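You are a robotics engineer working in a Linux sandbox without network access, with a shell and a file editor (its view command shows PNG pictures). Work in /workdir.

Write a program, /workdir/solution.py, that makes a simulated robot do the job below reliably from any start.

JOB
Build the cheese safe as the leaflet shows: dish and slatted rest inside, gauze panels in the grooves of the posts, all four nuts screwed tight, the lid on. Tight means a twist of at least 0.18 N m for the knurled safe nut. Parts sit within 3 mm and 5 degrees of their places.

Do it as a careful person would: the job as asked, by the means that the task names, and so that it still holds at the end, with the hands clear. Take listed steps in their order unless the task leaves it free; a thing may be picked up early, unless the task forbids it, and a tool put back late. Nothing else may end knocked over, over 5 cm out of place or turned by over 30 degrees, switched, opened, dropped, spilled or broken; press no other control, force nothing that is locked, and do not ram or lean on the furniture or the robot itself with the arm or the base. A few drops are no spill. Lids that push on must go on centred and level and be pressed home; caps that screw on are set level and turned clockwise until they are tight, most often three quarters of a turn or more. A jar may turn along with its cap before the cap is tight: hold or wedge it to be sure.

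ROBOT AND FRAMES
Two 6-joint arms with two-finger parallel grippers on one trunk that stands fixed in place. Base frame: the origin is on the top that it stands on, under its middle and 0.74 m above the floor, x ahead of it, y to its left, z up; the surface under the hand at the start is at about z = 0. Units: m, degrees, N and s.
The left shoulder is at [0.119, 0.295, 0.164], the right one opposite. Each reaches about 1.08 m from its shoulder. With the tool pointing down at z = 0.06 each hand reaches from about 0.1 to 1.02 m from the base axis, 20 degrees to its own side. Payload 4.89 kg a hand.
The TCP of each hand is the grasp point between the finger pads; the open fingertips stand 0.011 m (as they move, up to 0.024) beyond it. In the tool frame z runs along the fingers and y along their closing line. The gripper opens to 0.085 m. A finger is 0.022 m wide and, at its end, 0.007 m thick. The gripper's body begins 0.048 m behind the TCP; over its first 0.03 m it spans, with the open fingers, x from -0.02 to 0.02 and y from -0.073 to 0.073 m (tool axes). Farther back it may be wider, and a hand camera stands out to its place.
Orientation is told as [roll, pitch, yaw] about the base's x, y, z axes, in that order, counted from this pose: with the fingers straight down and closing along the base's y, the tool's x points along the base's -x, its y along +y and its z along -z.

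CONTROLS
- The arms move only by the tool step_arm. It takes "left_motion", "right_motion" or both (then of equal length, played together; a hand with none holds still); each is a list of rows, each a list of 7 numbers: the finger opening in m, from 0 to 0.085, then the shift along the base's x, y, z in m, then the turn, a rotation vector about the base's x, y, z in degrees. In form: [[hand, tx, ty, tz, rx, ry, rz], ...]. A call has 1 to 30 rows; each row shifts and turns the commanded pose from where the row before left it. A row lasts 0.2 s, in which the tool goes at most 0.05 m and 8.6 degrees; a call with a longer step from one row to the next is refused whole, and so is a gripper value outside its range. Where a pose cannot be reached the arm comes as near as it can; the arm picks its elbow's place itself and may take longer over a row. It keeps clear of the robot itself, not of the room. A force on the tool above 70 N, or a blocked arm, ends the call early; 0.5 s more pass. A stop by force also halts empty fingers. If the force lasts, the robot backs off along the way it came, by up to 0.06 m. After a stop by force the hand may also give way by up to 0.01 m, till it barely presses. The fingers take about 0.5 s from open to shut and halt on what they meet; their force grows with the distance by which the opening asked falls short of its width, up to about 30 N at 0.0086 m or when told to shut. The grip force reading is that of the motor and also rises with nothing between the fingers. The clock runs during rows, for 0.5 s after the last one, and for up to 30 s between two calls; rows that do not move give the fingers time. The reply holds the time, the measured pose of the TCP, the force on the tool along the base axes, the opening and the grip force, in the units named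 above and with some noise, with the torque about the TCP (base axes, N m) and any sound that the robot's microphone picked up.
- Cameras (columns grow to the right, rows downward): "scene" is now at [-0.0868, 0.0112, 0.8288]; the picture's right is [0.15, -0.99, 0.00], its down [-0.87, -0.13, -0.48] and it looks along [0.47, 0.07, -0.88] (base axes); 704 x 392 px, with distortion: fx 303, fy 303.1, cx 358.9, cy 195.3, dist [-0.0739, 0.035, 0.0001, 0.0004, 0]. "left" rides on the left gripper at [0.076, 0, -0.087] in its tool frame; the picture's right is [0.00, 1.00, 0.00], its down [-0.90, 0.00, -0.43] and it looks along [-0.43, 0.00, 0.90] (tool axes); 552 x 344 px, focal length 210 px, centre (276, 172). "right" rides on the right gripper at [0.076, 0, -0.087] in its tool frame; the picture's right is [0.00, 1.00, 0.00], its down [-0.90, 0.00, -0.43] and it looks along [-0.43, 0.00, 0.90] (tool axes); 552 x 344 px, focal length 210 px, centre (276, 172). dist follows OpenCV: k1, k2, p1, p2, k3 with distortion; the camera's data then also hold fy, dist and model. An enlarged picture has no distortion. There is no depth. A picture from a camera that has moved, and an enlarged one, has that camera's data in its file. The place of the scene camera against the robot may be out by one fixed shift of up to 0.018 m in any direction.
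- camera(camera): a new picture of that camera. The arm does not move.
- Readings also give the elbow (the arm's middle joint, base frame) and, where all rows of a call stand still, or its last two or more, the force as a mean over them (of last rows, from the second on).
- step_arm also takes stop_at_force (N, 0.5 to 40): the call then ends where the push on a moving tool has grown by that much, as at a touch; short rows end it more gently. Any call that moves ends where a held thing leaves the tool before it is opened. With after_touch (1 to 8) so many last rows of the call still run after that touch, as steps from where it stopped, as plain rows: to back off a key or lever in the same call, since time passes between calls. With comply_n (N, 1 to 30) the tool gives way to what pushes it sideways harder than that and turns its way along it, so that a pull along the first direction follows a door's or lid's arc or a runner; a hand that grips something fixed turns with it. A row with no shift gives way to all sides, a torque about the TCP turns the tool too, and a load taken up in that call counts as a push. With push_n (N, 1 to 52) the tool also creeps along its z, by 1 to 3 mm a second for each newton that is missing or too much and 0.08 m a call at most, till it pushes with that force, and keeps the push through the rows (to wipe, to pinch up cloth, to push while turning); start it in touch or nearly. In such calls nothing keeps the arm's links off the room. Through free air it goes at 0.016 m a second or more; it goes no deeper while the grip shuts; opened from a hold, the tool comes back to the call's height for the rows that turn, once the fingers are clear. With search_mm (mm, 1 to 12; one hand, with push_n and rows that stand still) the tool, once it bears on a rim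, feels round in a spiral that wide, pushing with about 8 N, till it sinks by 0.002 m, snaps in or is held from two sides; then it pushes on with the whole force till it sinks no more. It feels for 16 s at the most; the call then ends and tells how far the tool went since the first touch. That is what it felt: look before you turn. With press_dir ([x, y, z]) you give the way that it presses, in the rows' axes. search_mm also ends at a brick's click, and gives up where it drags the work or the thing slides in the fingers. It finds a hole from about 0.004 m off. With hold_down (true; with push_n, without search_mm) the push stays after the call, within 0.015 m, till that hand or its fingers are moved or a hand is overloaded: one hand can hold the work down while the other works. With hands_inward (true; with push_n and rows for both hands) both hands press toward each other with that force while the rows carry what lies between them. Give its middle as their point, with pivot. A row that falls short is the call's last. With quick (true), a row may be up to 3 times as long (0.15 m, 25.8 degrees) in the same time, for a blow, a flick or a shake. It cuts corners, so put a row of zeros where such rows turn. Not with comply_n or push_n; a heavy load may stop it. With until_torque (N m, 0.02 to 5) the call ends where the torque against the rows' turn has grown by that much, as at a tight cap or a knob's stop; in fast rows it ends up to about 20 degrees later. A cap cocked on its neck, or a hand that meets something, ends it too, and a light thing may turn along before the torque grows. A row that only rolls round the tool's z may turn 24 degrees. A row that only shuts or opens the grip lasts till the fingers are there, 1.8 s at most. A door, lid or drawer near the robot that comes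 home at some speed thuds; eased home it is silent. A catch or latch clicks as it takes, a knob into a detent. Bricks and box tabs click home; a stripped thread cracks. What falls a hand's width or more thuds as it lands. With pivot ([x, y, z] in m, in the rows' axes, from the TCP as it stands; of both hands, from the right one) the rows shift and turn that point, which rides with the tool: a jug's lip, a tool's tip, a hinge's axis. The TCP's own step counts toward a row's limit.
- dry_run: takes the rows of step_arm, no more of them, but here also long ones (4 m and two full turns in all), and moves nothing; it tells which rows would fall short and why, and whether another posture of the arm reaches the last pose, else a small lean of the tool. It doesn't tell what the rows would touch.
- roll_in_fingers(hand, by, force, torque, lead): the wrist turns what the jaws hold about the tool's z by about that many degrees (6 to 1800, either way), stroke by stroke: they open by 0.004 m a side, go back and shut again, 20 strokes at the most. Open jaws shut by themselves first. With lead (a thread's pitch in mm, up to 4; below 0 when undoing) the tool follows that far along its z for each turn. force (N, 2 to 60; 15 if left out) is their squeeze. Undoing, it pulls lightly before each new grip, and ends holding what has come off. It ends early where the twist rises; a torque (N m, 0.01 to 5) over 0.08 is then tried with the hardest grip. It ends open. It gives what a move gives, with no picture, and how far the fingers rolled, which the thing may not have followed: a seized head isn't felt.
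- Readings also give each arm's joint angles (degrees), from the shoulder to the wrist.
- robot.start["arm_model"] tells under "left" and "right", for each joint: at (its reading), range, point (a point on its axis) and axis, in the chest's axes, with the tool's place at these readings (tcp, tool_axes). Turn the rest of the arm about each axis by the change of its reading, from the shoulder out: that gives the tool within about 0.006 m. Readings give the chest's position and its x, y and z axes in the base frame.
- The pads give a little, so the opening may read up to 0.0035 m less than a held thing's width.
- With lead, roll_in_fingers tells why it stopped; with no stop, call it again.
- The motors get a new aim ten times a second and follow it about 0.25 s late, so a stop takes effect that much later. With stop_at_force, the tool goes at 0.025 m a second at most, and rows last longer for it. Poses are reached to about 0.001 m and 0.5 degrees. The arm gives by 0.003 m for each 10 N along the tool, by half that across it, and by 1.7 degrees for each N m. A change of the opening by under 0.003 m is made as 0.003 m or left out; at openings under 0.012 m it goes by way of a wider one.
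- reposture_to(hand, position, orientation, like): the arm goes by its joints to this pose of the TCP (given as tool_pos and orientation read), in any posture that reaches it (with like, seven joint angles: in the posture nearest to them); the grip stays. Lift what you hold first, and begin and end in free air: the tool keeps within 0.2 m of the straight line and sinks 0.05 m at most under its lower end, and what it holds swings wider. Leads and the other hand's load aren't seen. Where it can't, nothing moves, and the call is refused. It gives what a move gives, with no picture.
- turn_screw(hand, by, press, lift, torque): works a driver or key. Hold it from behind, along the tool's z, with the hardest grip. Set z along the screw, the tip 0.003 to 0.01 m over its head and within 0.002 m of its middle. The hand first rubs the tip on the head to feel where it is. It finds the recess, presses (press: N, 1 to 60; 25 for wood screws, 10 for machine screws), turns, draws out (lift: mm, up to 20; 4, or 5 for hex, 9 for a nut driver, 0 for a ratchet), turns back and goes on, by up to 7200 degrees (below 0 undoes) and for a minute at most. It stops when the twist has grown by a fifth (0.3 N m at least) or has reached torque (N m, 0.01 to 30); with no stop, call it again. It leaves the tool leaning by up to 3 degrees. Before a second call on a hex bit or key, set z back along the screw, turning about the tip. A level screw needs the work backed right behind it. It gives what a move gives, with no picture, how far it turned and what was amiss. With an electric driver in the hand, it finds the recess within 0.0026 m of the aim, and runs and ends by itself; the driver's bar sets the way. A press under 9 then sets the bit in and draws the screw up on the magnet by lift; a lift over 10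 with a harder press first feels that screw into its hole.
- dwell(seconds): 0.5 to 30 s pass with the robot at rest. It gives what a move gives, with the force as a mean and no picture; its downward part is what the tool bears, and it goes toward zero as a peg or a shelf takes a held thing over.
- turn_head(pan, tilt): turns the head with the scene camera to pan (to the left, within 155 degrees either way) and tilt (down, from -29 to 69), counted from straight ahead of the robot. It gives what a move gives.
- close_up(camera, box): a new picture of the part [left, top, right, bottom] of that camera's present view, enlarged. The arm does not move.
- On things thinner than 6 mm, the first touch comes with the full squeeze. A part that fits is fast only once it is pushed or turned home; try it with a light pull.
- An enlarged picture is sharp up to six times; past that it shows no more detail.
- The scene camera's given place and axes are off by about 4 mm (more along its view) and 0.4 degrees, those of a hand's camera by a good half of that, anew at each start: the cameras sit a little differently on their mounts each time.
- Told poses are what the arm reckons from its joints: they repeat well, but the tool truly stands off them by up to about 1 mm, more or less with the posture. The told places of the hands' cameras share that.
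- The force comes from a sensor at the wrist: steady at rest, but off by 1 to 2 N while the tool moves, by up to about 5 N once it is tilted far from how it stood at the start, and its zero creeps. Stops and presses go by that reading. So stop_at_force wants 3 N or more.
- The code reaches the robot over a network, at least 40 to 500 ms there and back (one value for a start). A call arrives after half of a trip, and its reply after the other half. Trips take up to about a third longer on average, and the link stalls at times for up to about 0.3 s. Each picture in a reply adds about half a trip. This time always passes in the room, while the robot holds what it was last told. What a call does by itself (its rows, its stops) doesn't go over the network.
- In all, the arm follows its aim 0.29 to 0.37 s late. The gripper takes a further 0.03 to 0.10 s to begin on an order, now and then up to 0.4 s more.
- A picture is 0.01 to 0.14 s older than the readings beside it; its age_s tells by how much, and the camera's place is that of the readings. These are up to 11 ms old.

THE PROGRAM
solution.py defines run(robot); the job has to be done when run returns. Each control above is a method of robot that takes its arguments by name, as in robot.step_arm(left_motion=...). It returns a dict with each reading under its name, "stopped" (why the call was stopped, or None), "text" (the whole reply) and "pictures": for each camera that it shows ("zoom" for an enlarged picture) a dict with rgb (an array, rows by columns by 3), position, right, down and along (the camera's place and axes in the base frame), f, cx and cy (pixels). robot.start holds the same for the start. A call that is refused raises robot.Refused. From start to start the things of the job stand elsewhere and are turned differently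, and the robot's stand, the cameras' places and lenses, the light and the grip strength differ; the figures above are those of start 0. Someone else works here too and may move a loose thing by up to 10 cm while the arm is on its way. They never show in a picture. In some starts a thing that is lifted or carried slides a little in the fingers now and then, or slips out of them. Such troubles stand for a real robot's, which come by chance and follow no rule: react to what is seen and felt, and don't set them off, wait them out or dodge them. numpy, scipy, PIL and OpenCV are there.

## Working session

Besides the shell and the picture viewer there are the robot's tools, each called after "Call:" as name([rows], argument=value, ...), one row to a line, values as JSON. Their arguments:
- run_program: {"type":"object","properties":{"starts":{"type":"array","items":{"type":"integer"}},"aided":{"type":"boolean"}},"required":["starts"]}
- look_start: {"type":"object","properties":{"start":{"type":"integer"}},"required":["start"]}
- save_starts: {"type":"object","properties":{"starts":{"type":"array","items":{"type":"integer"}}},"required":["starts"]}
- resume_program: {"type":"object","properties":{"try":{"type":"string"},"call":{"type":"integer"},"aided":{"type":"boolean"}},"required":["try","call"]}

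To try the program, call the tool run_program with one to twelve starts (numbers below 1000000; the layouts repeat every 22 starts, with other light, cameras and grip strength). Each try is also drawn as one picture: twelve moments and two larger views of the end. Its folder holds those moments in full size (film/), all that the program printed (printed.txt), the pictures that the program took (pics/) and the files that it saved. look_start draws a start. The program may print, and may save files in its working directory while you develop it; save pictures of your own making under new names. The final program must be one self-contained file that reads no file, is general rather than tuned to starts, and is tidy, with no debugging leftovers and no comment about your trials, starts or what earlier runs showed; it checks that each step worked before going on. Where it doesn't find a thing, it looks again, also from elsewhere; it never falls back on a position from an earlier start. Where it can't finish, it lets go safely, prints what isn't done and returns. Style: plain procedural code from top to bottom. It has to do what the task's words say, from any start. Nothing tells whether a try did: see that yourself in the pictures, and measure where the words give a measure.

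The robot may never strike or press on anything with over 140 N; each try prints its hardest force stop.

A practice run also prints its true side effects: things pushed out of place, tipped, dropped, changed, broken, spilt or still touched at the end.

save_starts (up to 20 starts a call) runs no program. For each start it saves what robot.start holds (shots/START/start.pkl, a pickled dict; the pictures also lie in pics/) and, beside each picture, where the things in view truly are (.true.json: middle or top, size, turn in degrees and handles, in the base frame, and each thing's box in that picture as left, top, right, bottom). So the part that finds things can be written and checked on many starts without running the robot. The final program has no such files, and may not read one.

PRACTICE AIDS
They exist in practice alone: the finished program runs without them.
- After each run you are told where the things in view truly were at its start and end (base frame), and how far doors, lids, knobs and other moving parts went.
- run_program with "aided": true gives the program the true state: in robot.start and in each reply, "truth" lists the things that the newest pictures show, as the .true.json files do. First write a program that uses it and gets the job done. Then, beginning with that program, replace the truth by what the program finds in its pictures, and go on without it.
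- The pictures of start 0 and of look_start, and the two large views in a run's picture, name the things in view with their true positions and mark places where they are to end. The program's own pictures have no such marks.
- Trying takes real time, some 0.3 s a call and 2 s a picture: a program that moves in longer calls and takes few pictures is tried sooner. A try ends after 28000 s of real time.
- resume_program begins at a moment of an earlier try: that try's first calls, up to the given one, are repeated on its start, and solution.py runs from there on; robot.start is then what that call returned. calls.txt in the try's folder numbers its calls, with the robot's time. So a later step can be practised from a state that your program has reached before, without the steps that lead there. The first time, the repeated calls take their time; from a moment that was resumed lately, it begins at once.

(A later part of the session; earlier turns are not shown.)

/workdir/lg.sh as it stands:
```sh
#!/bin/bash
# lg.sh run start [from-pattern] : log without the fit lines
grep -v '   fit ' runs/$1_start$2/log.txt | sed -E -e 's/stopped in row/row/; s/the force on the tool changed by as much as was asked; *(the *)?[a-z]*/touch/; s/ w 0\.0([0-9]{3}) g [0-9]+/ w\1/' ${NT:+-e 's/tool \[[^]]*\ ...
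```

```bash
cd /workdir && NT=1 W=150 ./lg.sh 026 179 "plan post 6" | awk '/plan long 1/{exit}{print}' | grep -v -E "CHECKPOINT|closed|at grasp" | sed -E 's/ w0[0-9]+//; s/ safe \[/ S[/' | head -90; grep -B6 "TROUBLE the post 6" runs/026_start179/log.txt | cut -c1-150
```

```text
 424.5 plan post 6 cost 1.11 [-4.2 0.0 117.5 | 0.0 -15.0 0.0]
 434.8 TROUBLE the post 6 is not where it was
 451.7 inspected post 6 2 [274.9 418.2 8.5 | -0.0 0.0 179.2] 0.48 hunt 0.37
 460.3 inspected post 6 2 [281.8 426.7 9.9 | -0.0 -0.0 -90.3] 0.19 hunt 0.35
 469.1 inspected post 6 2 [274.7 418.4 7.1 | -0.0 -0.0 90.0] 0.61 hunt 0.48
 477.9 inspected post 6 2 [274.8 418.0 7.9 | 0.0 0.0 -179.9] 0.54 hunt 0.34
 477.9 plan post 6 cost 0.92 [-4.2 0.0 117.5 | 0.0 15.0 180.0]
 496.0 held post 6 [0.1 0.3 0.0 | 0.0 0.0 0.0] 0.76 wide [-0.0 0.3 0.2 | 0.0 0.1 0.0] 0.74 
 500.5 held post 6 [0.4 0.3 0.1 | 0.0 0.1 0.0] 0.69 wide [-0.2 0.3 1.0 | 0.0 0.2 0.0] 0.67 
 503.4 held post 6 [0.3 0.3 0.1 | -0.1 0.0 0.0] 0.72 wide [0.1 0.3 0.5 | -0.1 0.1 -0.0] 0.68 
 503.4 lined up [-0.7 -0.7 158.0 | -0.1 0.3 -0.4] S[405.9 52.7 -1.1 | -0.1 -0.1 93.0]
 509.5 entry 144 radius 0.0018 True [-0.9 -0.1 137.4 | 0.1 -0.0 0.1] F [0.0, 0.7, -0.3] T [-0.09, -0.03, 0.04] w239
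 513.4 STOP row 5 (left hand): touch F [0.0, 0.6, 0.5] T [-0.1, -0.02, 0.04] w239 
 513.4 entry 121 radius 0.0018 False [-0.8 0.0 120.8 | -0.1 0.2 -0.1] F [0.0, 0.6, 0.5] T [-0.1, -0.02, 0.04] w239
 522.5 entry 121 radius 0.0024 True [0.1 -1.0 114.1 | 0.0 -0.2 -0.0] F [0.1, 0.7, -0.2] T [-0.1, 0.02, 0.05] w239
 530.9 STOP row 9 (left hand): touch F [-0.1, 0.6, 0.7] T [-0.08, 0.0, 0.04] w239 
 530.9 entry 5 radius 0.0018 False [-0.5 0.4 0.9 | 0.0 0.3 -0.1] F [-0.1, 0.6, 0.7] T [-0.08, 0.0, 0.04] w239
 532.5 STOP row 4 (left hand): touch F [0.2, 0.3, 0.5] T [-0.04, 0.03, 0.02] w239 
 532.5 seated [-0.5 0.4 0.9 | 0.0 0.3 -0.0] F [0.2, 0.3, 0.5] T [-0.04, 0.03, 0.02] w239
 536.3 placed post 6 [-0.3 0.5 0.1 | -0.0 0.0 -0.0] 0.72
 536.3 plan post 7 cost 1.18 [-0.0 -4.2 117.5 | 0.0 -15.0 90.0]
 546.6 TROUBLE the post 7 is not where it was
 565.7 inspected post 7 2 [222.2 339.0 -3.2 | -27.3 9.2 -93.1] 0.21 hunt 0.21
 574.0 inspected post 7 2 [275.3 484.5 8.1 | 0.0 -0.0 90.8] 0.60 hunt 0.51
 582.6 inspected post 7 2 [274.8 484.0 7.2 | 0.0 0.0 90.5] 0.67 hunt 0.43
 582.6 plan post 7 cost 1.18 [-0.0 -4.2 117.5 | 0.0 -15.0 90.0]
 605.5 held post 7 [0.1 -0.3 0.1 | -0.0 -0.1 -0.0] 0.39 wide [-1.4 -0.3 1.5 | -0.0 2.0 0.0] 0.64 SLID
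 612.9 held post 7 [-0.5 0.5 -0.1 | -0.3 0.0 0.1] 0.64 wide [-0.8 0.5 0.1 | -0.3 0.2 0.1] 0.60 
 615.8 held post 7 [-0.3 0.1 -0.1 | -0.2 0.1 0.1] 0.62 wide [-0.2 0.1 -0.2 | -0.2 0.1 0.1] 0.60 
 615.8 lined up [-0.4 -0.3 157.9 | -0.4 0.2 -0.1] S[406.4 53.0 -0.7 | -0.2 0.0 93.0]
 621.9 entry 144 radius 0.0018 True [0.5 0.9 137.4 | 0.0 -0.1 -0.0] F [-0.5, -1.4, -0.4] T [0.17, -0.08, 0.04] w239
 625.9 STOP row 6 (left hand): touch F [-0.2, -0.9, 0.2] T [0.09, -0.07, 0.02] w239 
 625.9 entry 121 radius 0.0018 False [-0.7 0.7 120.3 | 0.3 0.2 -0.1] F [-0.2, -0.9, 0.2] T [0.09, -0.07, 0.02] w239
 635.0 entry 121 radius 0.0024 True [-0.1 0.6 113.4 | 0.1 0.0 -0.0] F [-0.9, -1.0, -0.6] T [0.13, 0.14, 0.02] w239
 643.2 STOP row 8 (left hand): touch F [0.2, -1.1, -0.1] T [0.23, -0.07, 0.04] w239 
 643.2 entry 5 radius 0.0018 False [-0.7 0.7 0.2 | 0.0 0.4 0.0] F [0.2, -1.1, -0.1] T [0.23, -0.07, 0.04] w239
 644.9 STOP row 4 (left hand): touch F [-0.1, -1.4, -0.1] T [0.21, -0.08, 0.04] w239 
 644.9 seated [-0.4 0.6 0.2 | -0.1 0.3 -0.0] F [-0.1, -1.4, -0.1] T [0.21, -0.08, 0.04] w239
 648.7 placed post 7 [-0.6 -0.5 0.5 | -0.0 0.0 -0.1] 0.63
 648.7 plan long 0 cost 0.93 [-4.5 0.0 117.8 | 0.0 -15.0 0.0]
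 669.3 held long 0 [0.1 -0.0 -0.0 | 0.0 -0.0 -0.1] 0.46 wide [0.6 -0.0 -0.0 | 0.0 -0.4 -0.1] 0.42 
 678.9 held long 0 [0.4 0.1 -0.0 | 0.0 0.1 -0.0] 0.57 wide [0.7 0.1 -0.0 | 0.1 0.3 -0.0] 0.65 
 681.8 held long 0 [0.3 -0.0 -0.0 | 0.1 0.1 -0.1] 0.56 wide [0.9 -0.1 -0.0 | 0.0 0.6 -0.1] 0.70 SLID
 681.8 lined up [-1.5 0.3 125.3 | 0.2 0.6 0.2] S[405.7 53.0 -1.4 | -0.1 0.0 93.1]
 692.5 held long 0 [0.2 -0.2 -0.0 | -0.1 0.0 -0.1] 0.55 wide [1.0 -0.2 0.0 | -0.1 -0.3 -0.1] 0.60 
 695.4 held long 0 [0.4 -0.1 -0.0 | 0.0 0.2 -0.0] 0.49 wide [0.4 -0.1 -0.0 | 0.0 0.7 -0.0] 0.20 
 695.4 lined up [0.1 -0.2 125.2 | 0.2 -0.1 -0.2] S[405.6 52.9 -1.2 | -0.0 0.1 93.1]
 705.9 held long 0 [0.3 -0.2 -0.0 | -0.1 0.1 -0.1] 0.54 wide [1.1 -0.3 0.0 | -0.1 -1.1 -0.1] 0.16 
 708.8 held long 0 [0.2 -0.1 -0.0 | 0.1 -0.0 -0.1] 0.44 wide [1.0 -0.1 -0.0 | 0.1 0.4 -0.1] 0.61 SLID
 708.8 lined up [-0.4 0.4 124.9 | -0.0 -0.2 0.0] S[405.6 52.7 -1.4 | -0.0 0.1 93.1]
 717.7 TROUBLE the long 0 did not go in
 729.7 STOP row 6 (left hand): touch F [0.3, -0.1, -0.3] T [0.0, 0.03, -0.01] 
 750.1 inspected long 0 2 [425.3 409.8 7.7 | 0.0 0.0 -90.3] 0.64 hunt 0.50
 759.1 inspected long 0 2 [425.3 409.7 7.9 | -0.0 -0.0 89.7] 0.66 hunt 0.52
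 759.1 plan long 0 cost 0.91 [-4.5 0.0 117.8 | 0.0 -15.0 0.0]
 776.6 held long 0 [-0.1 -0.0 0.0 | 0.0 -0.1 -0.1] 0.48 wide [-0.0 -0.0 0.0 | -0.0 -0.2 -0.1] 0.53 
 786.3 held long 0 [0.5 -0.3 -0.0 | 0.0 0.2 -0.2] 0.53 wide [0.6 -0.3 -0.0 | -0.0 0.4 -0.2] 0.58 
 789.2 held long 0 [0.3 -0.3 -0.0 | -0.0 0.1 -0.2] 0.59 wide [0.5 -0.3 -0.0 | -0.0 0.1 -0.2] 0.59 
 789.2 lined up [-0.6 -0.3 125.2 | -0.1 0.4 0.0] S[405.5 52.9 -1.0 | 0.0 0.0 93.1]
 794.7 STOP row 9 (left hand): touch F [0.0, 0.2, 0.7] T [-0.06, -0.01, 0.0] 
 794.7 levelled [0.6 0.9 111.8 | 0.3 -0.1 0.1] F [0.0, 0.2, 0.7] T [-0.06, -0.01, 0.0]
 796.9 held long 0 [-0.0 -0.0 -0.1 | -0.0 -0.0 -0.0] 0.55 wide [-0.0 -0.0 -0.0 | -0.0 -0.1 -0.0] 0.56 
 804.9 corner True [-1.1 0.4 110.5 | 0.2 -3.3 0.0] F [0.1, 0.1, -0.6] T [-0.04, 0.0, -0.02]
 810.7 swung True [-1.2 -1.4 104.6 | -0.4 -0.1 -0.4] F [0.2, 0.3, -0.5] T [-0.06, 0.0, -0.01]
 813.5 in grooves True [-0.1 0.6 92.0 | -0.0 0.2 0.1] F [-0.1, 0.4, -0.1] T [-0.06, -0.03, 0.0]
 820.7 STOP row 6 (left hand): touch F [0.3, -0.2, 0.3] T [0.01, 0.04, -0.05] 
 820.7 seated [1.0 1.2 1.3 | 0.3 -0.0 0.1] F [0.3, -0.2, 0.3] T [0.01, 0.04, -0.05]
 824.5 placed long 0 [-0.3 0.2 1.3 | -0.0 -0.0 0.1] 0.59
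 424.5    fit safe [405.0 52.6 -0.7 | -0.2 0.1 93.0] share 0.70 0.72 0.67 596 colour 0.87 zoom 1.0
 424.5    fit post [348.3 -45.2 14.3 | -0.1 -0.2 2.8] share 0.65 0.74 0.58 175 colour 0.94 zoom 3.4
 424.5 placed post 5 [0.3 0.3 0.1 | 0.0 0.1 -0.2] 0.65
 424.5 CHECKPOINT post 5 done call 200 wall 1282 cpu 23
 424.5 plan post 6 cost 1.11 [-4.2 0.0 117.5 | 0.0 -15.0 0.0]
 434.8    fit post [275.0 418.9 14.2 | -0.4 0.1 91.1] share 0.30 0.44 0.20 157 colour 0.95 zoom 2.6
 434.8 TROUBLE the post 6 is not where it was
```

```bash
cd /workdir && NT=1 W=150 ./lg.sh 026 183 "plan nut" | grep -v -E "CHECKPOINT|closed|at grasp|stroke|held|STOP" | sed -E 's/ w0[0-9]+//; s/ safe \[/ S[/' | head -110; echo; NT=1 W=150 ./lg.sh 026 185 "nut 2 done" | head -30
```

```text
 849.8 plan nut 1 cost 0.99 [2.4 4.1 28.2 | -0.0 15.0 60.0]
 849.8 plan nut 1 cost 1.03 [0.8 4.7 28.2 | 0.0 15.0 80.0]
 872.1 TROUBLE the nut 1 slipped out of the fingers
 888.0 inspected nut 1 2 [320.9 -299.4 10.0 | 0.0 7.9 121.9] 0.56 hunt 0.59
 896.4 inspected nut 1 2 [320.4 -297.4 8.3 | -0.0 0.0 132.8] 0.70 hunt 0.55
 896.4 plan nut 1 cost 0.55 [0.0 0.0 26.8 | 0.0 0.0 -80.0]
 922.4 lined up [0.2 -0.1 25.4 | -0.1 0.1 -0.1] S[408.3 93.8 -0.8 | -0.2 -0.0 90.8]
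 928.2 entry 11 radius 0.0018 True [0.7 0.1 4.2 | 0.2 -0.1 -0.2] F [0.4, -0.3, -0.3] T [0.06, -0.07, 0.0] w268
 929.9 seated [0.5 0.2 1.5 | 0.2 -0.1 -0.2] F [0.4, 0.2, -2.7] T [0.04, 0.0, -0.01] w264
 933.7 placed nut 1 [0.7 -0.9 0.7 | -0.1 0.0 -0.0] 0.61
 945.9 at nut [-0.2 -0.5 0.2 | -0.1 -0.0 0.2] F [-0.3, -0.8, 0.3] T [0.13, -0.06, 0.01] w355
1001.4 rolled 720.0 None F [-0.4, -0.9, -0.3] T [0.15, -0.06, -0.01] w380 
1012.2 at nut [-0.1 -0.7 1.2 | 0.2 -0.0 0.1] F [-0.6, -0.6, -0.1] T [0.12, -0.07, 0.0] w359
1065.0 rolled 720.0 None F [-0.5, -0.6, -0.5] T [0.11, -0.07, 0.0] w409 
1075.0 at nut [-0.4 -0.3 -0.1 | -0.2 -0.1 0.2] F [-0.3, -0.5, -0.3] T [0.1, -0.03, 0.0] w355
1124.7 rolled 634.0 the twist at the wrist rose to the torque asked for F [-0.7, -0.9, -0.3] T [0.14, -0.1, 0.0] w405 
1127.7 placed nut 1 [0.3 -0.7 0.2 | -0.2 0.2 -0.0] 0.74
1137.4 inspected nut 0 2 [320.3 -349.4 8.5 | -0.0 0.0 105.5] 0.70 hunt 0.61
1137.4 plan nut 0 cost 0.41 [0.0 0.0 26.8 | 0.0 0.0 -120.0]
1164.0 lined up [-0.3 -0.1 24.3 | -0.0 -0.0 -0.0] S[407.5 91.1 -0.4 | -0.2 -0.1 89.0]
1169.4 entry 11 radius 0.0018 False [-0.3 -0.4 5.9 | 0.4 0.3 -0.0] F [-0.3, 1.0, -0.8] T [0.07, -0.12, 0.01] w253
1171.8 seated [-0.2 -1.0 0.5 | 0.1 0.2 0.1] F [-1.1, -0.8, 0.1] T [0.08, -0.11, 0.01] w253
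1175.5 placed nut 0 [0.0 -0.6 0.8 | -0.2 0.1 -0.0] 0.77
1188.1 at nut [-0.4 -0.1 0.2 | 0.2 -0.3 -0.0] F [-0.8, 0.0, -0.3] T [0.04, -0.1, 0.02] w369
1244.2 rolled 720.0 None F [-0.2, -0.8, -0.3] T [0.15, -0.03, -0.01] w401 
1258.0 at nut [0.4 0.3 -0.0 | 0.2 -0.0 -0.0] F [-0.9, -0.8, 0.5] T [0.15, -0.11, 0.01] w359
1310.5 rolled 720.0 None F [-0.3, -0.4, 0.3] T [0.08, -0.03, 0.0] w409 
1320.6 at nut [-0.2 -0.2 -0.4 | -0.3 -0.1 -0.3] F [-0.7, -0.4, 0.5] T [0.08, -0.09, 0.02] w355
1360.2 rolled 466.0 the twist at the wrist rose to the torque asked for F [-0.6, -0.3, -0.1] T [0.08, -0.08, 0.01] w405 
1363.1 placed nut 0 [-0.4 -0.6 -0.9 | 0.1 0.2 0.0] 0.63
1372.8 inspected nut 23 2 [282.3 -284.3 23.0 | 180.0 9.8 -135.2] 0.53 hunt 0.52
1382.4 inspected nut 23 2 [282.4 -282.8 3.2 | 0.0 0.0 -153.9] 0.69 hunt 0.57
1382.4 plan nut 23 cost 1.10 [0.0 0.0 29.3 | 0.0 0.0 -120.0]
1409.6 lined up [0.2 0.5 25.1 | 0.1 0.1 0.1] S[405.1 89.5 -0.3 | -0.2 -0.1 89.4]
1415.5 entry 11 radius 0.0018 True [0.1 0.2 3.9 | -0.4 0.0 0.1] F [-0.9, -0.8, -0.5] T [0.13, -0.11, 0.01] w268
1418.8 seated [0.2 0.4 -5.4 | -0.0 0.0 -0.3] F [-0.3, -0.2, -0.8] T [0.07, -0.01, 0.02] w268
1422.6 placed nut 23 [-0.3 -0.5 1.1 | 0.0 -0.1 -0.0] 0.25
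1426.2 placed nut 23 [0.0 0.4 -4.6 | -0.0 -0.0 -0.0] 0.49
1430.1 placed nut 23 [0.3 0.6 1.6 | -0.2 0.5 -0.0] 0.19
1442.8 inspected nut 23 2 [346.7 184.3 136.5 | 0.0 7.1 156.3] 0.56 hunt 0.47
1452.7 inspected nut 23 2 [344.2 185.0 138.5 | 0.0 0.0 60.3] 0.64 hunt 0.58
1459.3 plan nut 23 cost 0.91 [0.0 0.0 29.3 | 0.0 0.0 0.0]
1482.0 lined up [-0.6 -0.0 25.6 | 0.1 -0.0 0.2] S[405.3 89.8 -0.2 | -0.2 -0.1 89.4]
1487.9 entry 11 radius 0.0018 True [0.3 -0.5 4.3 | -0.1 0.3 0.1] F [-0.3, -0.3, -0.3] T [0.07, -0.03, 0.0] w264
1491.5 seated [-0.1 0.6 -6.2 | -0.1 0.3 0.1] F [-0.4, -0.4, -0.2] T [0.09, -0.05, 0.01] w264
1495.2 placed nut 23 [0.9 0.6 0.9 | -0.0 0.2 -0.0] 0.24
1498.8 placed nut 23 [0.1 0.4 -4.9 | -0.0 0.0 0.0] 0.48
1502.8 placed nut 23 [-0.4 0.6 1.3 | -0.2 -0.5 0.0] 0.19
1515.4 inspected nut 23 2 [344.0 185.8 138.1 | -0.0 0.0 112.4] 0.56 hunt 0.47
1524.4 inspected nut 23 2 [344.1 185.9 138.9 | -0.0 0.0 135.4] 0.61 hunt 0.58
1530.8 plan nut 23 cost 0.87 [0.0 0.0 29.3 | 0.0 0.0 -80.0]
1553.5 lined up [-0.3 0.2 24.8 | -0.1 -0.3 -0.4] S[405.1 90.2 -0.3 | -0.2 -0.1 89.4]
1559.3 entry 11 radius 0.0018 True [0.6 0.3 4.1 | 0.2 0.0 0.1] F [-0.3, -0.2, -0.6] T [0.04, -0.03, 0.0] w249
1562.9 seated [-0.3 -0.3 -5.8 | -0.1 0.4 0.1] F [-0.6, 0.0, -0.3] T [0.08, 0.0, 0.01] w249
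1566.8 placed nut 23 [0.2 -0.9 1.8 | 0.1 -0.1 0.0] 0.25
1570.2 placed nut 23 [-0.2 -0.2 -4.6 | 0.0 -0.0 -0.0] 0.49
1574.5 placed nut 23 [-0.0 0.4 0.5 | -0.6 0.0 -0.0] 0.18
1587.0 inspected nut 23 2 [343.9 186.0 159.9 | -180.0 5.8 166.6] 0.47 hunt 0.47
1595.2 inspected nut 23 2 [344.7 185.7 138.3 | -0.0 0.0 108.8] 0.59 hunt 0.56
1601.0 plan nut 23 cost 0.91 [0.0 0.0 29.3 | 0.0 0.0 -60.0]
1622.9 lined up [0.7 0.1 25.2 | 0.0 -0.1 -0.1] S[405.3 89.9 -0.4 | -0.2 -0.1 89.4]
1628.7 entry 11 radius 0.0018 True [-0.3 -1.1 3.7 | -0.2 0.1 -0.0] F [-0.5, -0.6, 0.1] T [0.11, -0.06, 0.0] w253
1632.0 seated [0.1 0.2 -6.0 | -0.2 0.1 -0.0] F [-0.7, -0.5, -0.3] T [0.08, -0.09, 0.01] w253
1635.8 placed nut 23 [0.6 -0.3 0.9 | 0.1 -0.1 0.0] 0.24
1639.2 placed nut 23 [0.1 0.4 -4.7 | -0.0 0.0 -0.0] 0.49
1643.1 placed nut 23 [-0.1 0.8 1.7 | -0.6 -0.0 -0.0] 0.20
1655.5 inspected nut 23 2 [345.4 184.4 137.5 | 0.0 6.1 148.0] 0.57 hunt 0.47
1663.4 inspected nut 23 2 [343.9 185.5 137.9 | -0.0 0.0 106.4] 0.59 hunt 0.55
1669.3 plan nut 23 cost 0.94 [0.0 0.0 29.3 | 0.0 0.0 -60.0]
1691.3 lined up [0.1 0.5 24.9 | -0.0 -0.1 -0.0] S[405.4 89.8 -0.3 | -0.2 -0.1 89.5]
1697.1 entry 11 radius 0.0018 True [0.2 -0.2 4.1 | 0.2 0.2 -0.1] F [-0.6, -0.3, -0.2] T [0.06, -0.07, 0.01] w249
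1700.7 seated [0.4 -0.1 -6.0 | 0.0 -0.2 -0.1] F [-0.7, -1.2, -0.4] T [0.18, -0.09, 0.0] w249
1704.4 placed nut 23 [0.5 -0.7 1.1 | 0.1 0.2 0.0] 0.24
1707.9 placed nut 23 [-0.3 -0.2 -4.6 | 0.1 -0.0 -0.0] 0.49
1711.8 placed nut 23 [-0.2 0.4 1.1 | -0.6 0.1 0.0] 0.19
1724.5 inspected nut 23 2 [346.4 184.8 138.1 | 0.0 7.0 170.1] 0.56 hunt 0.48
1732.9 inspected nut 23 2 [344.5 185.5 138.3 | 0.0 0.0 153.5] 0.61 hunt 0.56
1739.2 plan nut 23 cost 0.90 [0.0 0.0 29.3 | 0.0 0.0 -100.0]
1761.2 lined up [0.5 1.2 25.8 | -0.1 -0.1 -0.1] S[405.1 90.0 -0.3 | -0.2 -0.1 89.4]
1767.1 entry 11 radius 0.0018 True [0.6 -0.0 4.5 | 0.4 0.0 0.4] F [-0.5, -0.5, 0.2] T [0.1, -0.05, 0.0] w249
1770.6 seated [0.5 -0.1 -7.2 | 0.0 0.3 -0.1] F [0.1, -0.9, 0.6] T [0.15, 0.03, 0.01] w249
1774.3 placed nut 23 [0.4 -0.8 0.3 | 0.2 -0.0 -0.0] 0.24
1777.8 placed nut 23 [0.2 0.8 -4.8 | -0.1 0.0 -0.0] 0.50
1782.1 placed nut 23 [0.5 0.8 1.0 | -0.3 0.2 -0.0] 0.18
1794.5 inspected nut 23 2 [345.3 184.1 138.2 | 0.0 7.2 146.9] 0.56 hunt 0.46
1802.7 inspected nut 23 2 [343.6 185.4 138.3 | -0.0 0.0 105.0] 0.62 hunt 0.56
1808.6 plan nut 23 cost 0.91 [0.0 0.0 29.3 | 0.0 0.0 -60.0]
1830.0 lined up [0.1 -0.6 25.1 | 0.0 -0.1 0.2] S[405.3 90.0 -0.2 | -0.2 -0.1 89.4]
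1835.9 entry 11 radius 0.0018 True [0.2 0.5 4.2 | 0.3 0.2 -0.3] F [-0.8, -0.9, -0.5] T [0.17, -0.1, 0.01] w253
1839.4 seated [0.2 0.5 -6.4 | -0.4 0.1 0.2] F [-0.1, -0.6, 0.5] T [0.11, 0.01, 0.01] w253
1843.1 placed nut 23 [0.5 -0.5 1.0 | 0.2 -0.1 0.0] 0.24
1846.8 placed nut 23 [-0.0 0.4 -4.8 | -0.0 -0.0 -0.0] 0.50
1850.8 placed nut 23 [0.1 0.9 1.8 | -0.6 0.0 -0.0] 0.20
1863.4 inspected nut 23 2 [345.1 184.6 138.0 | 0.0 6.3 145.6] 0.58 hunt 0.50
1872.4 inspected nut 23 2 [343.6 185.4 138.6 | 0.0 0.0 169.8] 0.64 hunt 0.52
1872.4 Traceback (most recent call last):
<run_path>.Trouble: the nut 23 could not be set in

1426.4 CHECKPOINT nut 2 done call 607 wall 4595 cpu 52
1436.5 inspected nut 24 2 [64.4 -293.3 6.9 | 0.0 9.9 161.5] 0.12 hunt 0.15
1445.9 inspected nut 24 2 [60.4 -296.8 -2.4 | 0.0 11.9 122.7] 0.51 hunt 0.59
1456.7 inspected nut 24 2 [102.4 -296.1 21.0 | -0.0 70.3 0.3] 0.09 hunt -0.10
1470.4 inspected nut 24 2 [406.6 -144.6 38.3 | 0.0 47.5 88.1] 0.27 hunt 0.20
1482.4 inspected nut 24 2 [433.6 -141.8 46.4 | 0.0 85.7 89.3] 0.23 hunt 0.21
1494.7 inspected nut 24 2 [266.0 -522.9 24.5 | -180.0 83.8 106.0] 0.17 hunt 0.07
1503.8 inspected nut 24 2 [280.6 -542.4 5.9 | 180.0 83.7 -69.8] 0.13 hunt 0.09
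1515.0 inspected nut 24 2 [28.7 -74.3 257.8 | 0.0 50.5 -178.4] 0.21 hunt 0.08
1524.3 inspected nut 24 2 [415.3 6.8 48.3 | 0.0 66.3 -1.9] 0.33 hunt 0.47
1535.7 inspected nut 24 2 [403.9 2.1 74.8 | -180.0 60.2 179.3] 0.25 hunt 0.26
1545.3 inspected nut 24 2 [392.0 -366.4 26.3 | 0.0 73.0 -90.9] 0.07 hunt 0.04
1554.2 inspected nut 24 2 [546.3 -502.9 65.6 | 180.0 86.7 -99.4] 0.17 hunt 0.13
1563.9 inspected nut 24 2 [467.3 -103.3 178.7 | 180.0 9.1 8.9] 0.40 hunt 0.44
1572.5 inspected nut 24 2 [464.3 -102.8 164.6 | 180.0 5.3 27.0] 0.39 hunt 0.34
1585.8 inspected nut 24 2 [21.6 78.9 244.7 | 0.0 31.3 -38.5] 0.33 hunt 0.12
1596.3 inspected nut 24 2 [45.6 56.6 373.2 | 180.0 48.3 177.3] 0.27 hunt 0.08
1605.3 inspected nut 24 2 [411.0 -21.1 52.1 | 0.0 73.7 -5.5] 0.35 hunt 0.36
1616.2 inspected nut 24 2 [429.6 -49.2 51.9 | 0.0 87.9 179.1] 0.44 hunt 0.55
```

```bash
cd /workdir && for s in 177 178 180 181 182 183 184 185 187; do echo "== $s: $(grep -E 'stroke|rolled' runs/026_start$s/log.txt | sed -E 's/ tool.*//; s/^ *[0-9.]+ //; s/stroke None/s/; s/the twist at the wrist rose to the torque asked for/TQ|/; s/stroke stopped in row ([0-9]+).*/STIFF\1/; s/rolled /r/' | tr '\n' ' ')"; done; grep stroke runs/026_start183/log.txt | cut -c1-330; grep -h stroke runs/026_start*/log.txt | grep -v None | cut -c1-330 | head -8
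```

```text
== 177: s s STIFF11 r720.0 None r691.0 TQ| STIFF12 r720.0 None r720.0 None r532.0 TQ| STIFF10 r720.0 None r720.0 None r597.0 TQ| s s s s s s r311.0 TQ| 
== 178: STIFF15 r720.0 None r720.0 None r456.0 TQ| s s s STIFF5 r720.0 None r469.0 TQ| STIFF15 r720.0 None r720.0 None r469.0 TQ| s s s s s s r270.0 TQ| 
== 180: s s STIFF9 r720.0 None r720.0 None r8.0 TQ| s STIFF5 r720.0 None r720.0 None r415.0 TQ| STIFF9 r720.0 None r720.0 None r646.0 TQ| s s s s s s r311.0 TQ| 
== 181: s s s s s s r267.0 TQ| STIFF5 r720.0 None r720.0 None r691.0 TQ| STIFF11 r720.0 None r720.0 None r568.0 TQ| s s s s s s r267.0 TQ| 
== 182: STIFF5 r720.0 None r720.0 None r691.0 TQ| STIFF15 r720.0 None r720.0 None r467.0 TQ| STIFF8 r720.0 None r720.0 None r621.0 TQ| STIFF12 r720.0 None r720.0 None r595.0 TQ| 
== 183: STIFF8 r720.0 None r720.0 None r634.0 TQ| STIFF15 r720.0 None r720.0 None r466.0 TQ| 
== 184: s STIFF14 r720.0 None r720.0 None r199.0 TQ| STIFF15 r720.0 None r720.0 None r470.0 TQ| STIFF13 r720.0 None r720.0 None r534.0 TQ| STIFF9 r720.0 None r720.0 None r650.0 TQ| 
== 185: STIFF12 r720.0 None r720.0 None r529.0 TQ| s s s s s s r273.0 TQ| s s s s s s r266.0 TQ| 
== 187: STIFF12 r720.0 None r720.0 None r598.0 TQ| s s s s s s r311.0 TQ| s STIFF7 r720.0 None r720.0 None r345.0 TQ| STIFF14 r720.0 None r720.0 None r470.0 TQ| 
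 948.9 stroke stopped in row 8 (right hand): the held thing left the tool; the commanded pose is now the measured one tool [470.2 -0.8 172.4 | -0.3 -0.2 48.7] F [1.5, -1.3, -0.1] T [0.09, -0.11, 0.01] w 0.0249 g 1
1192.5 stroke stopped in row 15 (right hand): the held thing left the tool; the commanded pose is now the measured one tool [469.6 183.8 172.7 | 0.1 0.5 -109.1] F [-0.9, -0.2, 0.4] T [0.05, -0.12, 0.01] w 0.0340 g 0
 967.5 stroke stopped in row 11 (right hand): the held thing left the tool; the commanded pose is now the measured one tool [467.1 -50.3 172.0 | 0.4 0.2 -18.8] F [-0.4, -0.3, 0.5] T [0.02, -0.04, 0.03] w 0.0266 g 18
1154.9 stroke stopped in row 12 (right hand): the held thing left the tool; the commanded pose is now the measured one tool [352.0 143.4 172.9 | -0.1 -0.1 -30.1] F [-0.5, -0.6, 1.0] T [-0.05, -0.07, 0.03] w 0.0248 g 17
1395.5 stroke stopped in row 10 (right hand): the held thing left the tool; the commanded pose is now the measured one tool [475.1 136.4 172.8 | -0.6 0.2 9.9] F [-0.7, 0.4, 0.1] T [-0.01, -0.02, 0.04] w 0.0266 g 18
 704.9 stroke stopped in row 15 (right hand): the held thing left the tool; the commanded pose is now the measured one tool [349.4 53.4 173.5 | -0.2 -0.4 -111.5] F [0.6, 0.5, 0.7] T [-0.09, 0.08, 0.05] w 0.0266 g 19
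 949.3 stroke stopped in row 5 (right hand): the held thing left the tool; the commanded pose is now the measured one tool [344.9 240.4 173.9 | -0.3 -0.1 150.4] F [0.2, -0.2, 0.8] T [0.02, 0.02, 0.07] w 0.0248 g 4
1099.5 stroke stopped in row 15 (right hand): the held thing left the tool; the commanded pose is now the measured one tool [468.4 242.8 172.1 | -0.2 0.1 -101.2] F [-0.4, 0.2, 0.6] T [0.03, -0.05, 0.08] w 0.0263 g 19
 762.1 stroke stopped in row 9 (right hand): the held thing left the tool; the commanded pose is now the measured one tool [471.5 -0.3 172.4 | -0.4 -0.1 29.7] F [-0.4, 0.4, 1.0] T [0.01, 0.0, 0.01] w 0.0264 g 16
 971.2 stroke stopped in row 5 (right hand): the held thing left the tool; the commanded pose is now the measured one tool [473.3 188.0 173.8 | -0.1 -0.2 139.9] F [0.6, 0.1, 0.3] T [0.08, 0.03, -0.02] w 0.0269 g 17
```

```bash
cd /workdir && for s in 177 178 180 181 182 183 184 185 187; do echo "== $s: $(grep -E 'CHECKPOINT.*(done|ready)' runs/026_start$s/log.txt | awk '{printf "%s:%d ", $3, $1-p; p=$1}')"; done; for s in 177 178 179 180 181 182 183 184 185 186 187; do echo "$s: $(grep -E ' entry | CHECKPOINT .* lined' runs/026_start$s/log.txt | awk '/CHECK/{printf " %s", substr($3,1,2); next} {if ($6=="False" && $5!="0.0018") printf "[%s:%s]", $3, $5; else if ($5!="0.0018") printf "(%s)", $3}')"; done
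```

```text
== 177: ready:113 dish:46 rest:41 post:48 post:55 post:63 post:48 long:62 long:191 short:61 short:112 frame:45 nut:200 nut:240 nut:239 nut:143 lid:40 
== 178: ready:106 dish:41 rest:45 post:43 post:50 post:53 post:51 long:55 long:58 short:54 short:52 frame:38 nut:216 nut:174 nut:220 nut:127 lid:34 
== 180: ready:108 dish:45 rest:35 post:53 post:54 post:58 post:53 long:58 long:62 short:58 short:56 frame:41 nut:217 nut:224 nut:254 nut:145 lid:37 
== 181: ready:116 dish:48 rest:45 post:51 post:58 post:83 post:50 long:64 long:377 short:59 short:61 frame:46 nut:143 nut:243 nut:258 nut:165 lid:41 
== 182: ready:123 dish:65 rest:91 post:54 post:61 post:67 post:69 long:65 long:70 short:65 short:64 frame:50 nut:253 nut:248 nut:251 nut:252 lid:45 
== 183: ready:122 dish:49 rest:45 post:60 post:58 post:71 post:52 long:64 long:67 short:64 short:62 frame:117 nut:290 nut:235 
== 184: ready:105 dish:38 rest:34 post:44 post:51 post:66 post:51 long:177 long:60 short:78 short:54 frame:40 nut:212 nut:218 nut:226 nut:238 lid:36 
== 185: ready:117 dish:48 rest:41 post:61 post:73 post:55 post:50 long:67 long:69 short:59 short:209 frame:50 nut:245 nut:139 nut:136 
== 187: ready:112 dish:43 rest:39 post:45 post:52 post:56 post:52 long:57 long:60 short:57 short:78 frame:40 nut:230 nut:131 nut:215 nut:221 lid:43 
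177:  di re po po(121) po(121) po lo lo lo lo lo sh sh sh sh fr nu nu nu nu li
178:  di re po po(121) po(121) po(121) lo lo sh sh fr nu nu nu nu li
179:  di re po po[5:0.0024][5:0.003][5:0.004][5:None] po po(121) po(121) lo lo lo lo lo lo lo lo lo lo lo lo lo
180:  di re po(121) po(121) po(121) po(121) lo lo sh sh fr nu nu nu[11:0.0024][11:0.003] nu li
181:  di re po po(121) po[121:0.0024](121)[5:0.0024] po lo lo lo lo lo lo lo lo lo lo lo sh sh fr nu nu nu[11:0.0024] nu(11) li
182:  di re po po(121) po(121) po(121)[5:0.0024] lo lo sh sh fr nu nu nu nu li
183:  di re po(121) po[5:0.0024] po(121)[5:0.0024] po lo lo sh sh fr[4:0.0024][4:0.003][4:0.004][4:None] fr[4:0.0024] nu nu nu nu nu nu nu nu nu
184:  di re po po[5:0.0024] po[5:0.0024][5:0.003] po(121) lo lo lo lo lo sh sh sh fr nu nu nu nu li
185:  di re po(121) po[121:0.0024](121) po po lo lo sh sh sh sh sh fr nu nu nu
186:  di re po[5:0.0024][5:0.003] po(121)[5:0.0024][5:0.003][5:0.004][5:None] po(121)[5:0.0024] po[5:0.0024][5:0.003][5:0.004] po lo lo lo lo
187:  di re po po(121) po(121) po(121) lo lo sh sh sh fr nu nu nu nu li(8)
```

```bash
cd /workdir && for s in 177 182 187; do NT=1 W=150 ./lg.sh 026 $s "plan post 6" | awk '/placed/{print;exit}{print}' | grep -v -E "CHECKPOINT|closed|STOP" | sed -E 's/ w0[0-9]+//; s/ safe \[/ S[/' ; done; NT=1 W=150 ./lg.sh 026 185 "plan short 3" | awk '/placed/{print;exit}{print}' | grep -v -E "CHECKPOINT|closed|STOP" | sed -E 's/ w0[0-9]+//; s/ safe \[/ S[/' | head -24;  NT=1 W=150 ./lg.sh 026 183 "plan frame" | awk '/placed/{print;exit}{print}' | grep -v -E "CHECKPOINT|closed|STOP" | sed -E 's/ w0[0-9]+//; s/ safe \[/ S[/'
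```

```text
 305.4 plan post 6 cost 1.10 [-4.2 0.0 117.5 | 0.0 -15.0 0.0]
 323.7 at grasp post 6 True [-0.1 0.1 1.0 | 0.3 0.2 0.0] F [0.6, 0.2, 1.5] T [-0.08, 0.1, 0.05] w403
 328.0 held post 6 [0.5 -0.6 0.1 | -0.0 0.0 -0.0] 0.35 wide [-1.7 -0.6 1.5 | 0.1 2.5 -0.1] 0.49 SLID
 335.1 held post 6 [-0.3 0.4 0.1 | 0.1 -0.1 -0.1] 0.54 wide [-1.6 0.4 1.5 | 0.1 0.3 -0.1] 0.54 
 337.6 held post 6 [-0.1 0.6 0.1 | 0.1 -0.1 -0.0] 0.60 wide [-1.1 0.6 1.1 | 0.1 0.4 -0.0] 0.66 
 337.6 lined up [0.0 0.7 158.8 | 0.2 0.2 0.2] S[410.4 49.0 -0.4 | -0.1 0.0 90.4]
 343.2 entry 144 radius 0.0018 True [0.1 0.1 137.1 | -0.1 0.0 0.3] F [-1.0, 0.5, 0.5] T [-0.01, -0.17, 0.05] w241
 347.0 entry 121 radius 0.0018 False [-0.2 1.3 120.5 | 0.3 -0.1 -0.2] F [-0.6, 0.1, 0.9] T [0.03, -0.12, 0.02] w241
 355.8 entry 121 radius 0.0024 True [0.0 -0.1 114.7 | -0.0 -0.2 -0.2] F [-0.2, 0.6, 0.5] T [-0.02, -0.06, 0.0] w241
 363.9 entry 5 radius 0.0018 False [-0.4 -0.4 0.4 | 0.1 0.1 -0.2] F [-0.8, 0.2, 1.0] T [-0.03, -0.13, 0.03] w241
 365.4 seated [-0.4 -0.3 0.4 | 0.1 0.1 -0.2] F [-0.1, 0.7, 1.2] T [-0.07, -0.01, 0.0] w241
 369.0 placed post 6 [-0.6 0.4 0.2 | -0.0 -0.1 -0.5] 0.55
 397.5 plan post 6 cost 1.18 [-4.2 0.0 117.5 | 0.0 -15.0 0.0]
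 416.9 at grasp post 6 True [0.2 0.2 0.2 | -0.1 -0.1 -0.1] F [-0.7, 0.0, 1.1] T [-0.04, -0.14, 0.01] w405
 421.4 held post 6 [0.2 0.5 0.0 | -0.0 0.1 0.0] 0.38 wide [-1.6 0.5 1.3 | 0.0 2.2 -0.0] 0.62 SLID
 428.9 held post 6 [-0.1 -0.4 0.0 | 0.0 -0.1 -0.0] 0.69 wide [-0.4 -0.4 0.4 | 0.1 0.0 -0.0] 0.67 
 431.9 held post 6 [-0.3 -0.4 -0.0 | 0.1 -0.1 -0.0] 0.74 wide [-0.7 -0.4 0.4 | 0.1 0.1 -0.0] 0.70 
 431.9 lined up [1.1 0.5 158.5 | -0.2 -0.1 -0.1] S[408.7 49.3 -1.3 | -0.3 0.3 90.6]
 438.2 entry 144 radius 0.0018 True [0.2 0.6 137.3 | -0.0 0.3 -0.1] F [-0.4, -0.2, 1.1] T [0.07, -0.09, 0.02] w240
 442.1 entry 121 radius 0.0018 False [0.7 1.1 121.5 | 0.4 -0.0 -0.1] F [-0.4, -0.8, 1.8] T [0.09, -0.06, 0.04] w240
 451.4 entry 121 radius 0.0024 True [0.6 0.1 113.7 | -0.3 -0.1 -0.1] F [-0.6, -0.7, 0.9] T [0.12, -0.11, 0.03] w240
 459.8 entry 5 radius 0.0018 False [-0.3 0.5 1.5 | 0.1 0.1 0.2] F [-0.5, -1.2, 2.5] T [0.09, -0.02, 0.02] w240
 461.5 seated [-0.4 0.5 1.5 | 0.1 0.2 0.2] F [-0.8, -0.7, 2.4] T [0.1, -0.03, 0.03] w240
 465.4 placed post 6 [-0.7 0.4 0.9 | -0.1 -0.1 -0.1] 0.63
 293.5 plan post 6 cost 1.14 [-4.2 0.0 117.5 | 0.0 -15.0 0.0]
 308.6 at grasp post 6 True [0.3 0.4 0.4 | -0.1 0.3 -0.1] F [0.4, 0.4, -0.1] T [-0.02, 0.07, 0.04] w405
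 312.4 held post 6 [0.4 0.3 -0.1 | -0.1 0.5 0.0] 0.44 wide [-1.2 0.2 0.9 | -0.1 1.9 0.0] 0.54 
 319.1 held post 6 [0.2 -0.2 0.0 | 0.0 0.0 -0.0] 0.43 wide [-1.2 -0.2 1.2 | -0.0 2.1 0.0] 0.67 SLID
 320.9 held post 6 [-0.4 -0.1 -0.0 | -0.0 -0.1 0.0] 0.69 wide [-1.7 -0.1 1.1 | -0.0 0.5 -0.0] 0.67 
 320.9 lined up [0.9 -0.0 158.5 | -0.0 -0.2 -0.1] S[409.9 46.0 -1.2 | -0.2 0.2 90.4]
 325.6 entry 144 radius 0.0018 True [0.9 0.3 136.3 | -0.1 -0.1 0.0] F [-0.3, -0.9, -0.2] T [0.1, -0.05, 0.01] w241
 329.1 entry 121 radius 0.0018 False [1.2 0.0 121.1 | -0.1 -0.1 -0.1] F [-0.2, -0.6, -0.2] T [0.1, -0.11, 0.03] w241
 337.7 entry 121 radius 0.0024 True [0.3 0.4 114.1 | -0.1 -0.1 -0.1] F [-0.8, -1.0, 0.0] T [0.09, -0.1, 0.05] w241
 345.4 entry 5 radius 0.0018 False [-0.3 0.2 1.6 | 0.1 0.3 -0.1] F [-0.5, -0.8, 1.2] T [0.13, -0.01, 0.01] w241
 346.7 seated [-0.3 0.3 1.6 | 0.1 0.3 -0.1] F [-0.4, -0.8, 0.9] T [0.08, -0.01, 0.01] w241
 349.9 placed post 6 [-0.5 0.6 0.5 | -0.1 -0.0 0.0] 0.63
 645.1 plan short 3 cost 0.28 [0.0 0.0 116.4 | 0.0 0.0 0.0]
 659.7 at grasp short 3 True [-0.8 -0.1 -0.2 | -0.2 0.1 0.1] F [-0.5, -0.8, -0.3] T [0.12, -0.1, 0.0] w218
 664.2 held short 3 [-0.1 -0.1 -0.0 | 0.2 -0.0 0.3] 0.31 wide [-0.1 -0.1 -0.0 | 0.2 -0.1 0.3] 0.31 
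 670.8 held short 3 [0.2 -0.3 -0.0 | 0.6 0.0 0.1] 0.57 wide [0.4 -0.3 -0.0 | 0.7 1.1 0.1] 0.63 
 673.6 held short 3 [0.1 -0.3 -0.0 | 0.6 0.0 0.2] 0.62 wide [0.3 -0.2 -0.0 | 0.6 1.0 0.2] 0.68 
 673.6 lined up [0.4 -0.6 125.5 | -0.3 -0.0 -0.3] S[410.6 -1.4 0.7 | 0.1 -0.0 89.8]
 679.1 levelled [0.2 -0.2 110.3 | -0.1 -0.2 0.1] F [-0.5, -0.3, 0.5] T [0.02, -0.09, -0.01]
 681.2 held short 3 [0.2 0.1 -0.0 | 0.1 0.1 0.1] 0.64 wide [0.2 0.1 -0.0 | 0.1 0.4 0.0] 0.62 
 689.1 corner True [0.7 0.2 111.1 | 0.0 -5.7 0.0] F [3.5, -1.2, 1.8] T [0.22, -0.32, -0.03]
 695.0 swung False [-3.8 -0.9 107.4 | 0.0 0.1 -0.2] F [-1.3, -0.1, 0.7] T [0.04, -0.16, -0.02]
 695.0 in grooves False [-3.8 -0.9 107.4 | 0.0 0.1 -0.2] F [-1.3, -0.1, 0.7] T [0.04, -0.16, -0.02]
 699.0 held short 3 [0.4 -0.2 0.0 | 0.1 0.0 -0.0] 0.65 wide [0.9 -0.2 -0.0 | 0.1 -0.1 -0.0] 0.43 
 701.6 held short 3 [0.5 0.0 0.0 | 0.1 0.1 -0.1] 0.71 wide [0.9 0.0 -0.0 | 0.1 0.1 -0.1] 0.73 
 701.6 lined up [-1.3 0.0 125.3 | -0.1 0.1 0.0] S[411.0 -1.3 0.4 | 0.1 0.0 89.8]
 707.3 levelled [-0.5 -1.0 108.4 | -0.2 -0.2 0.0] F [-0.7, -0.9, 0.7] T [0.1, -0.06, -0.03]
 709.5 held short 3 [0.3 -0.1 0.0 | 0.2 -0.0 -0.1] 0.57 wide [0.9 -0.1 -0.0 | 0.2 0.2 -0.1] 0.54 
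 717.3 corner True [0.5 -0.8 109.7 | -0.3 -5.7 -0.3] F [-0.2, -1.1, -1.0] T [0.15, -0.05, -0.02]
 722.2 swung False [-1.1 0.5 110.1 | -0.2 -1.7 -0.2] F [-1.6, -0.7, 0.3] T [0.04, -0.22, -0.04]
 722.2 in grooves False [-1.1 0.5 110.1 | -0.2 -1.7 -0.2] F [-1.6, -0.7, 0.3] T [0.04, -0.22, -0.04]
 726.3 held short 3 [0.4 0.0 0.0 | 0.0 0.0 0.0] 0.62 wide [1.0 0.0 0.0 | 0.0 -0.1 0.0] 0.40 
 728.9 held short 3 [0.3 0.0 0.0 | 0.0 0.0 -0.0] 0.62 wide [0.8 0.0 -0.0 | 0.0 0.4 -0.1] 0.71 
 728.9 lined up [-0.4 -0.0 125.0 | 0.0 0.0 -0.4] S[411.1 -1.5 0.4 | 0.1 0.1 89.8]
 734.5 levelled [0.7 -0.3 111.3 | 0.0 -0.4 0.1] F [-1.1, -0.7, 1.0] T [0.09, -0.17, -0.01]
 736.7 held short 3 [0.4 -0.2 0.0 | 0.1 -0.0 0.0] 0.59 wide [1.0 -0.2 0.0 | 0.1 0.4 -0.0] 0.56 
 724.3 plan frame cost 1.18 [0.0 62.5 23.5 | 0.0 0.0 0.0]
 738.2 at grasp frame True [-0.1 -0.5 0.3 | -0.2 0.3 -0.4] F [-0.5, -0.8, 0.1] T [0.15, -0.08, 0.0] w431
 742.5 held frame [-0.2 0.8 0.0 | -0.4 0.0 0.1] 0.72 wide [-0.2 0.8 1.1 | 0.1 0.2 0.1] 0.64 
 747.1 held frame [-0.1 0.0 0.1 | -2.0 -0.5 -0.1] 0.67 wide [-0.2 0.3 3.0 | -0.8 -0.1 -0.1] 0.77 
 749.8 held frame [-0.6 -0.0 0.1 | -1.8 -0.6 -0.2] 0.71 wide [-0.9 0.2 2.6 | -0.8 -0.0 -0.1] 0.78 
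 749.8 lined up [-0.6 0.2 42.6 | -0.1 -0.0 -0.1] S[408.5 95.8 0.1 | 0.1 -0.1 90.7]
 755.5 entry 28 radius 0.0018 True [0.4 -0.4 20.8 | -0.1 -0.0 -0.1] F [0.0, -0.4, -2.4] T [0.09, 0.11, 0.02] w348
 759.6 entry 4 radius 0.0018 False [0.2 0.4 2.8 | 0.2 -0.2 0.2] F [-0.3, -0.6, -1.3] T [0.12, 0.08, 0.01] w348
 768.1 entry 4 radius 0.0024 False [-0.2 -0.2 3.1 | -0.2 0.1 -0.2] F [-0.4, -0.2, -1.3] T [0.05, 0.06, -0.01] w348
 769.6 held frame [-0.2 -0.0 0.1 | -2.6 -0.5 -0.1] 0.67 wide [-0.5 0.3 3.6 | -1.1 0.0 -0.1] 0.72 
 780.5 entry 4 radius 0.003 False [-0.5 0.2 2.9 | -0.0 -0.4 -0.1] F [-0.7, -0.9, -1.8] T [0.17, 0.01, 0.0] w352
 782.0 held frame [-0.5 -0.3 0.2 | -2.9 -0.2 -0.2] 0.74 wide [-0.9 0.0 3.6 | -1.4 0.4 -0.2] 0.83 
 793.2 entry 4 radius 0.004 False [0.1 0.5 2.3 | 0.1 0.3 0.3] F [-0.5, -0.7, -2.1] T [0.14, 0.03, -0.02] w352
 794.7 held frame [-0.1 -0.2 0.2 | -3.1 -0.3 -0.2] 0.75 wide [-0.3 0.1 3.8 | -1.6 0.2 -0.1] 0.79 
 805.6 entry 4 radius None False [-0.5 0.7 2.6 | -0.2 0.5 0.1] F [-1.5, -0.2, -1.3] T [0.08, 0.07, 0.1] w352
 810.6 held frame [-0.2 -0.4 0.1 | -3.3 -0.4 -0.3] 0.69 wide [-0.3 0.0 3.6 | -1.8 0.1 -0.3] 0.70 
 813.3 held frame [-0.2 -0.2 0.2 | -3.2 -0.4 -0.2] 0.68 wide [-0.5 0.1 3.6 | -1.7 0.2 -0.2] 0.69 
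 813.3 lined up [-0.6 0.6 41.8 | -0.1 0.0 0.2] S[407.7 94.9 0.6 | 0.1 -0.1 90.7]
 819.1 entry 28 radius 0.0018 True [-0.3 0.2 21.4 | -0.0 0.0 -0.3] F [0.0, -0.7, -2.0] T [0.16, 0.09, 0.06] w352
 823.0 entry 4 radius 0.0018 False [0.6 0.2 3.6 | -0.0 -0.3 0.2] F [0.1, -0.3, -1.9] T [0.07, 0.13, 0.0] w352
 831.5 entry 4 radius 0.0024 False [-0.7 0.1 1.6 | 0.1 0.2 -0.3] F [-0.7, -0.4, -2.2] T [0.09, 0.02, -0.02] w352
 833.0 seated [-0.6 0.1 1.7 | 0.1 0.2 -0.3] F [-0.4, -0.4, -1.7] T [0.11, 0.08, -0.02] w352
 836.8 placed frame [0.1 0.2 0.0 | -0.2 0.1 -0.1] 0.69
```

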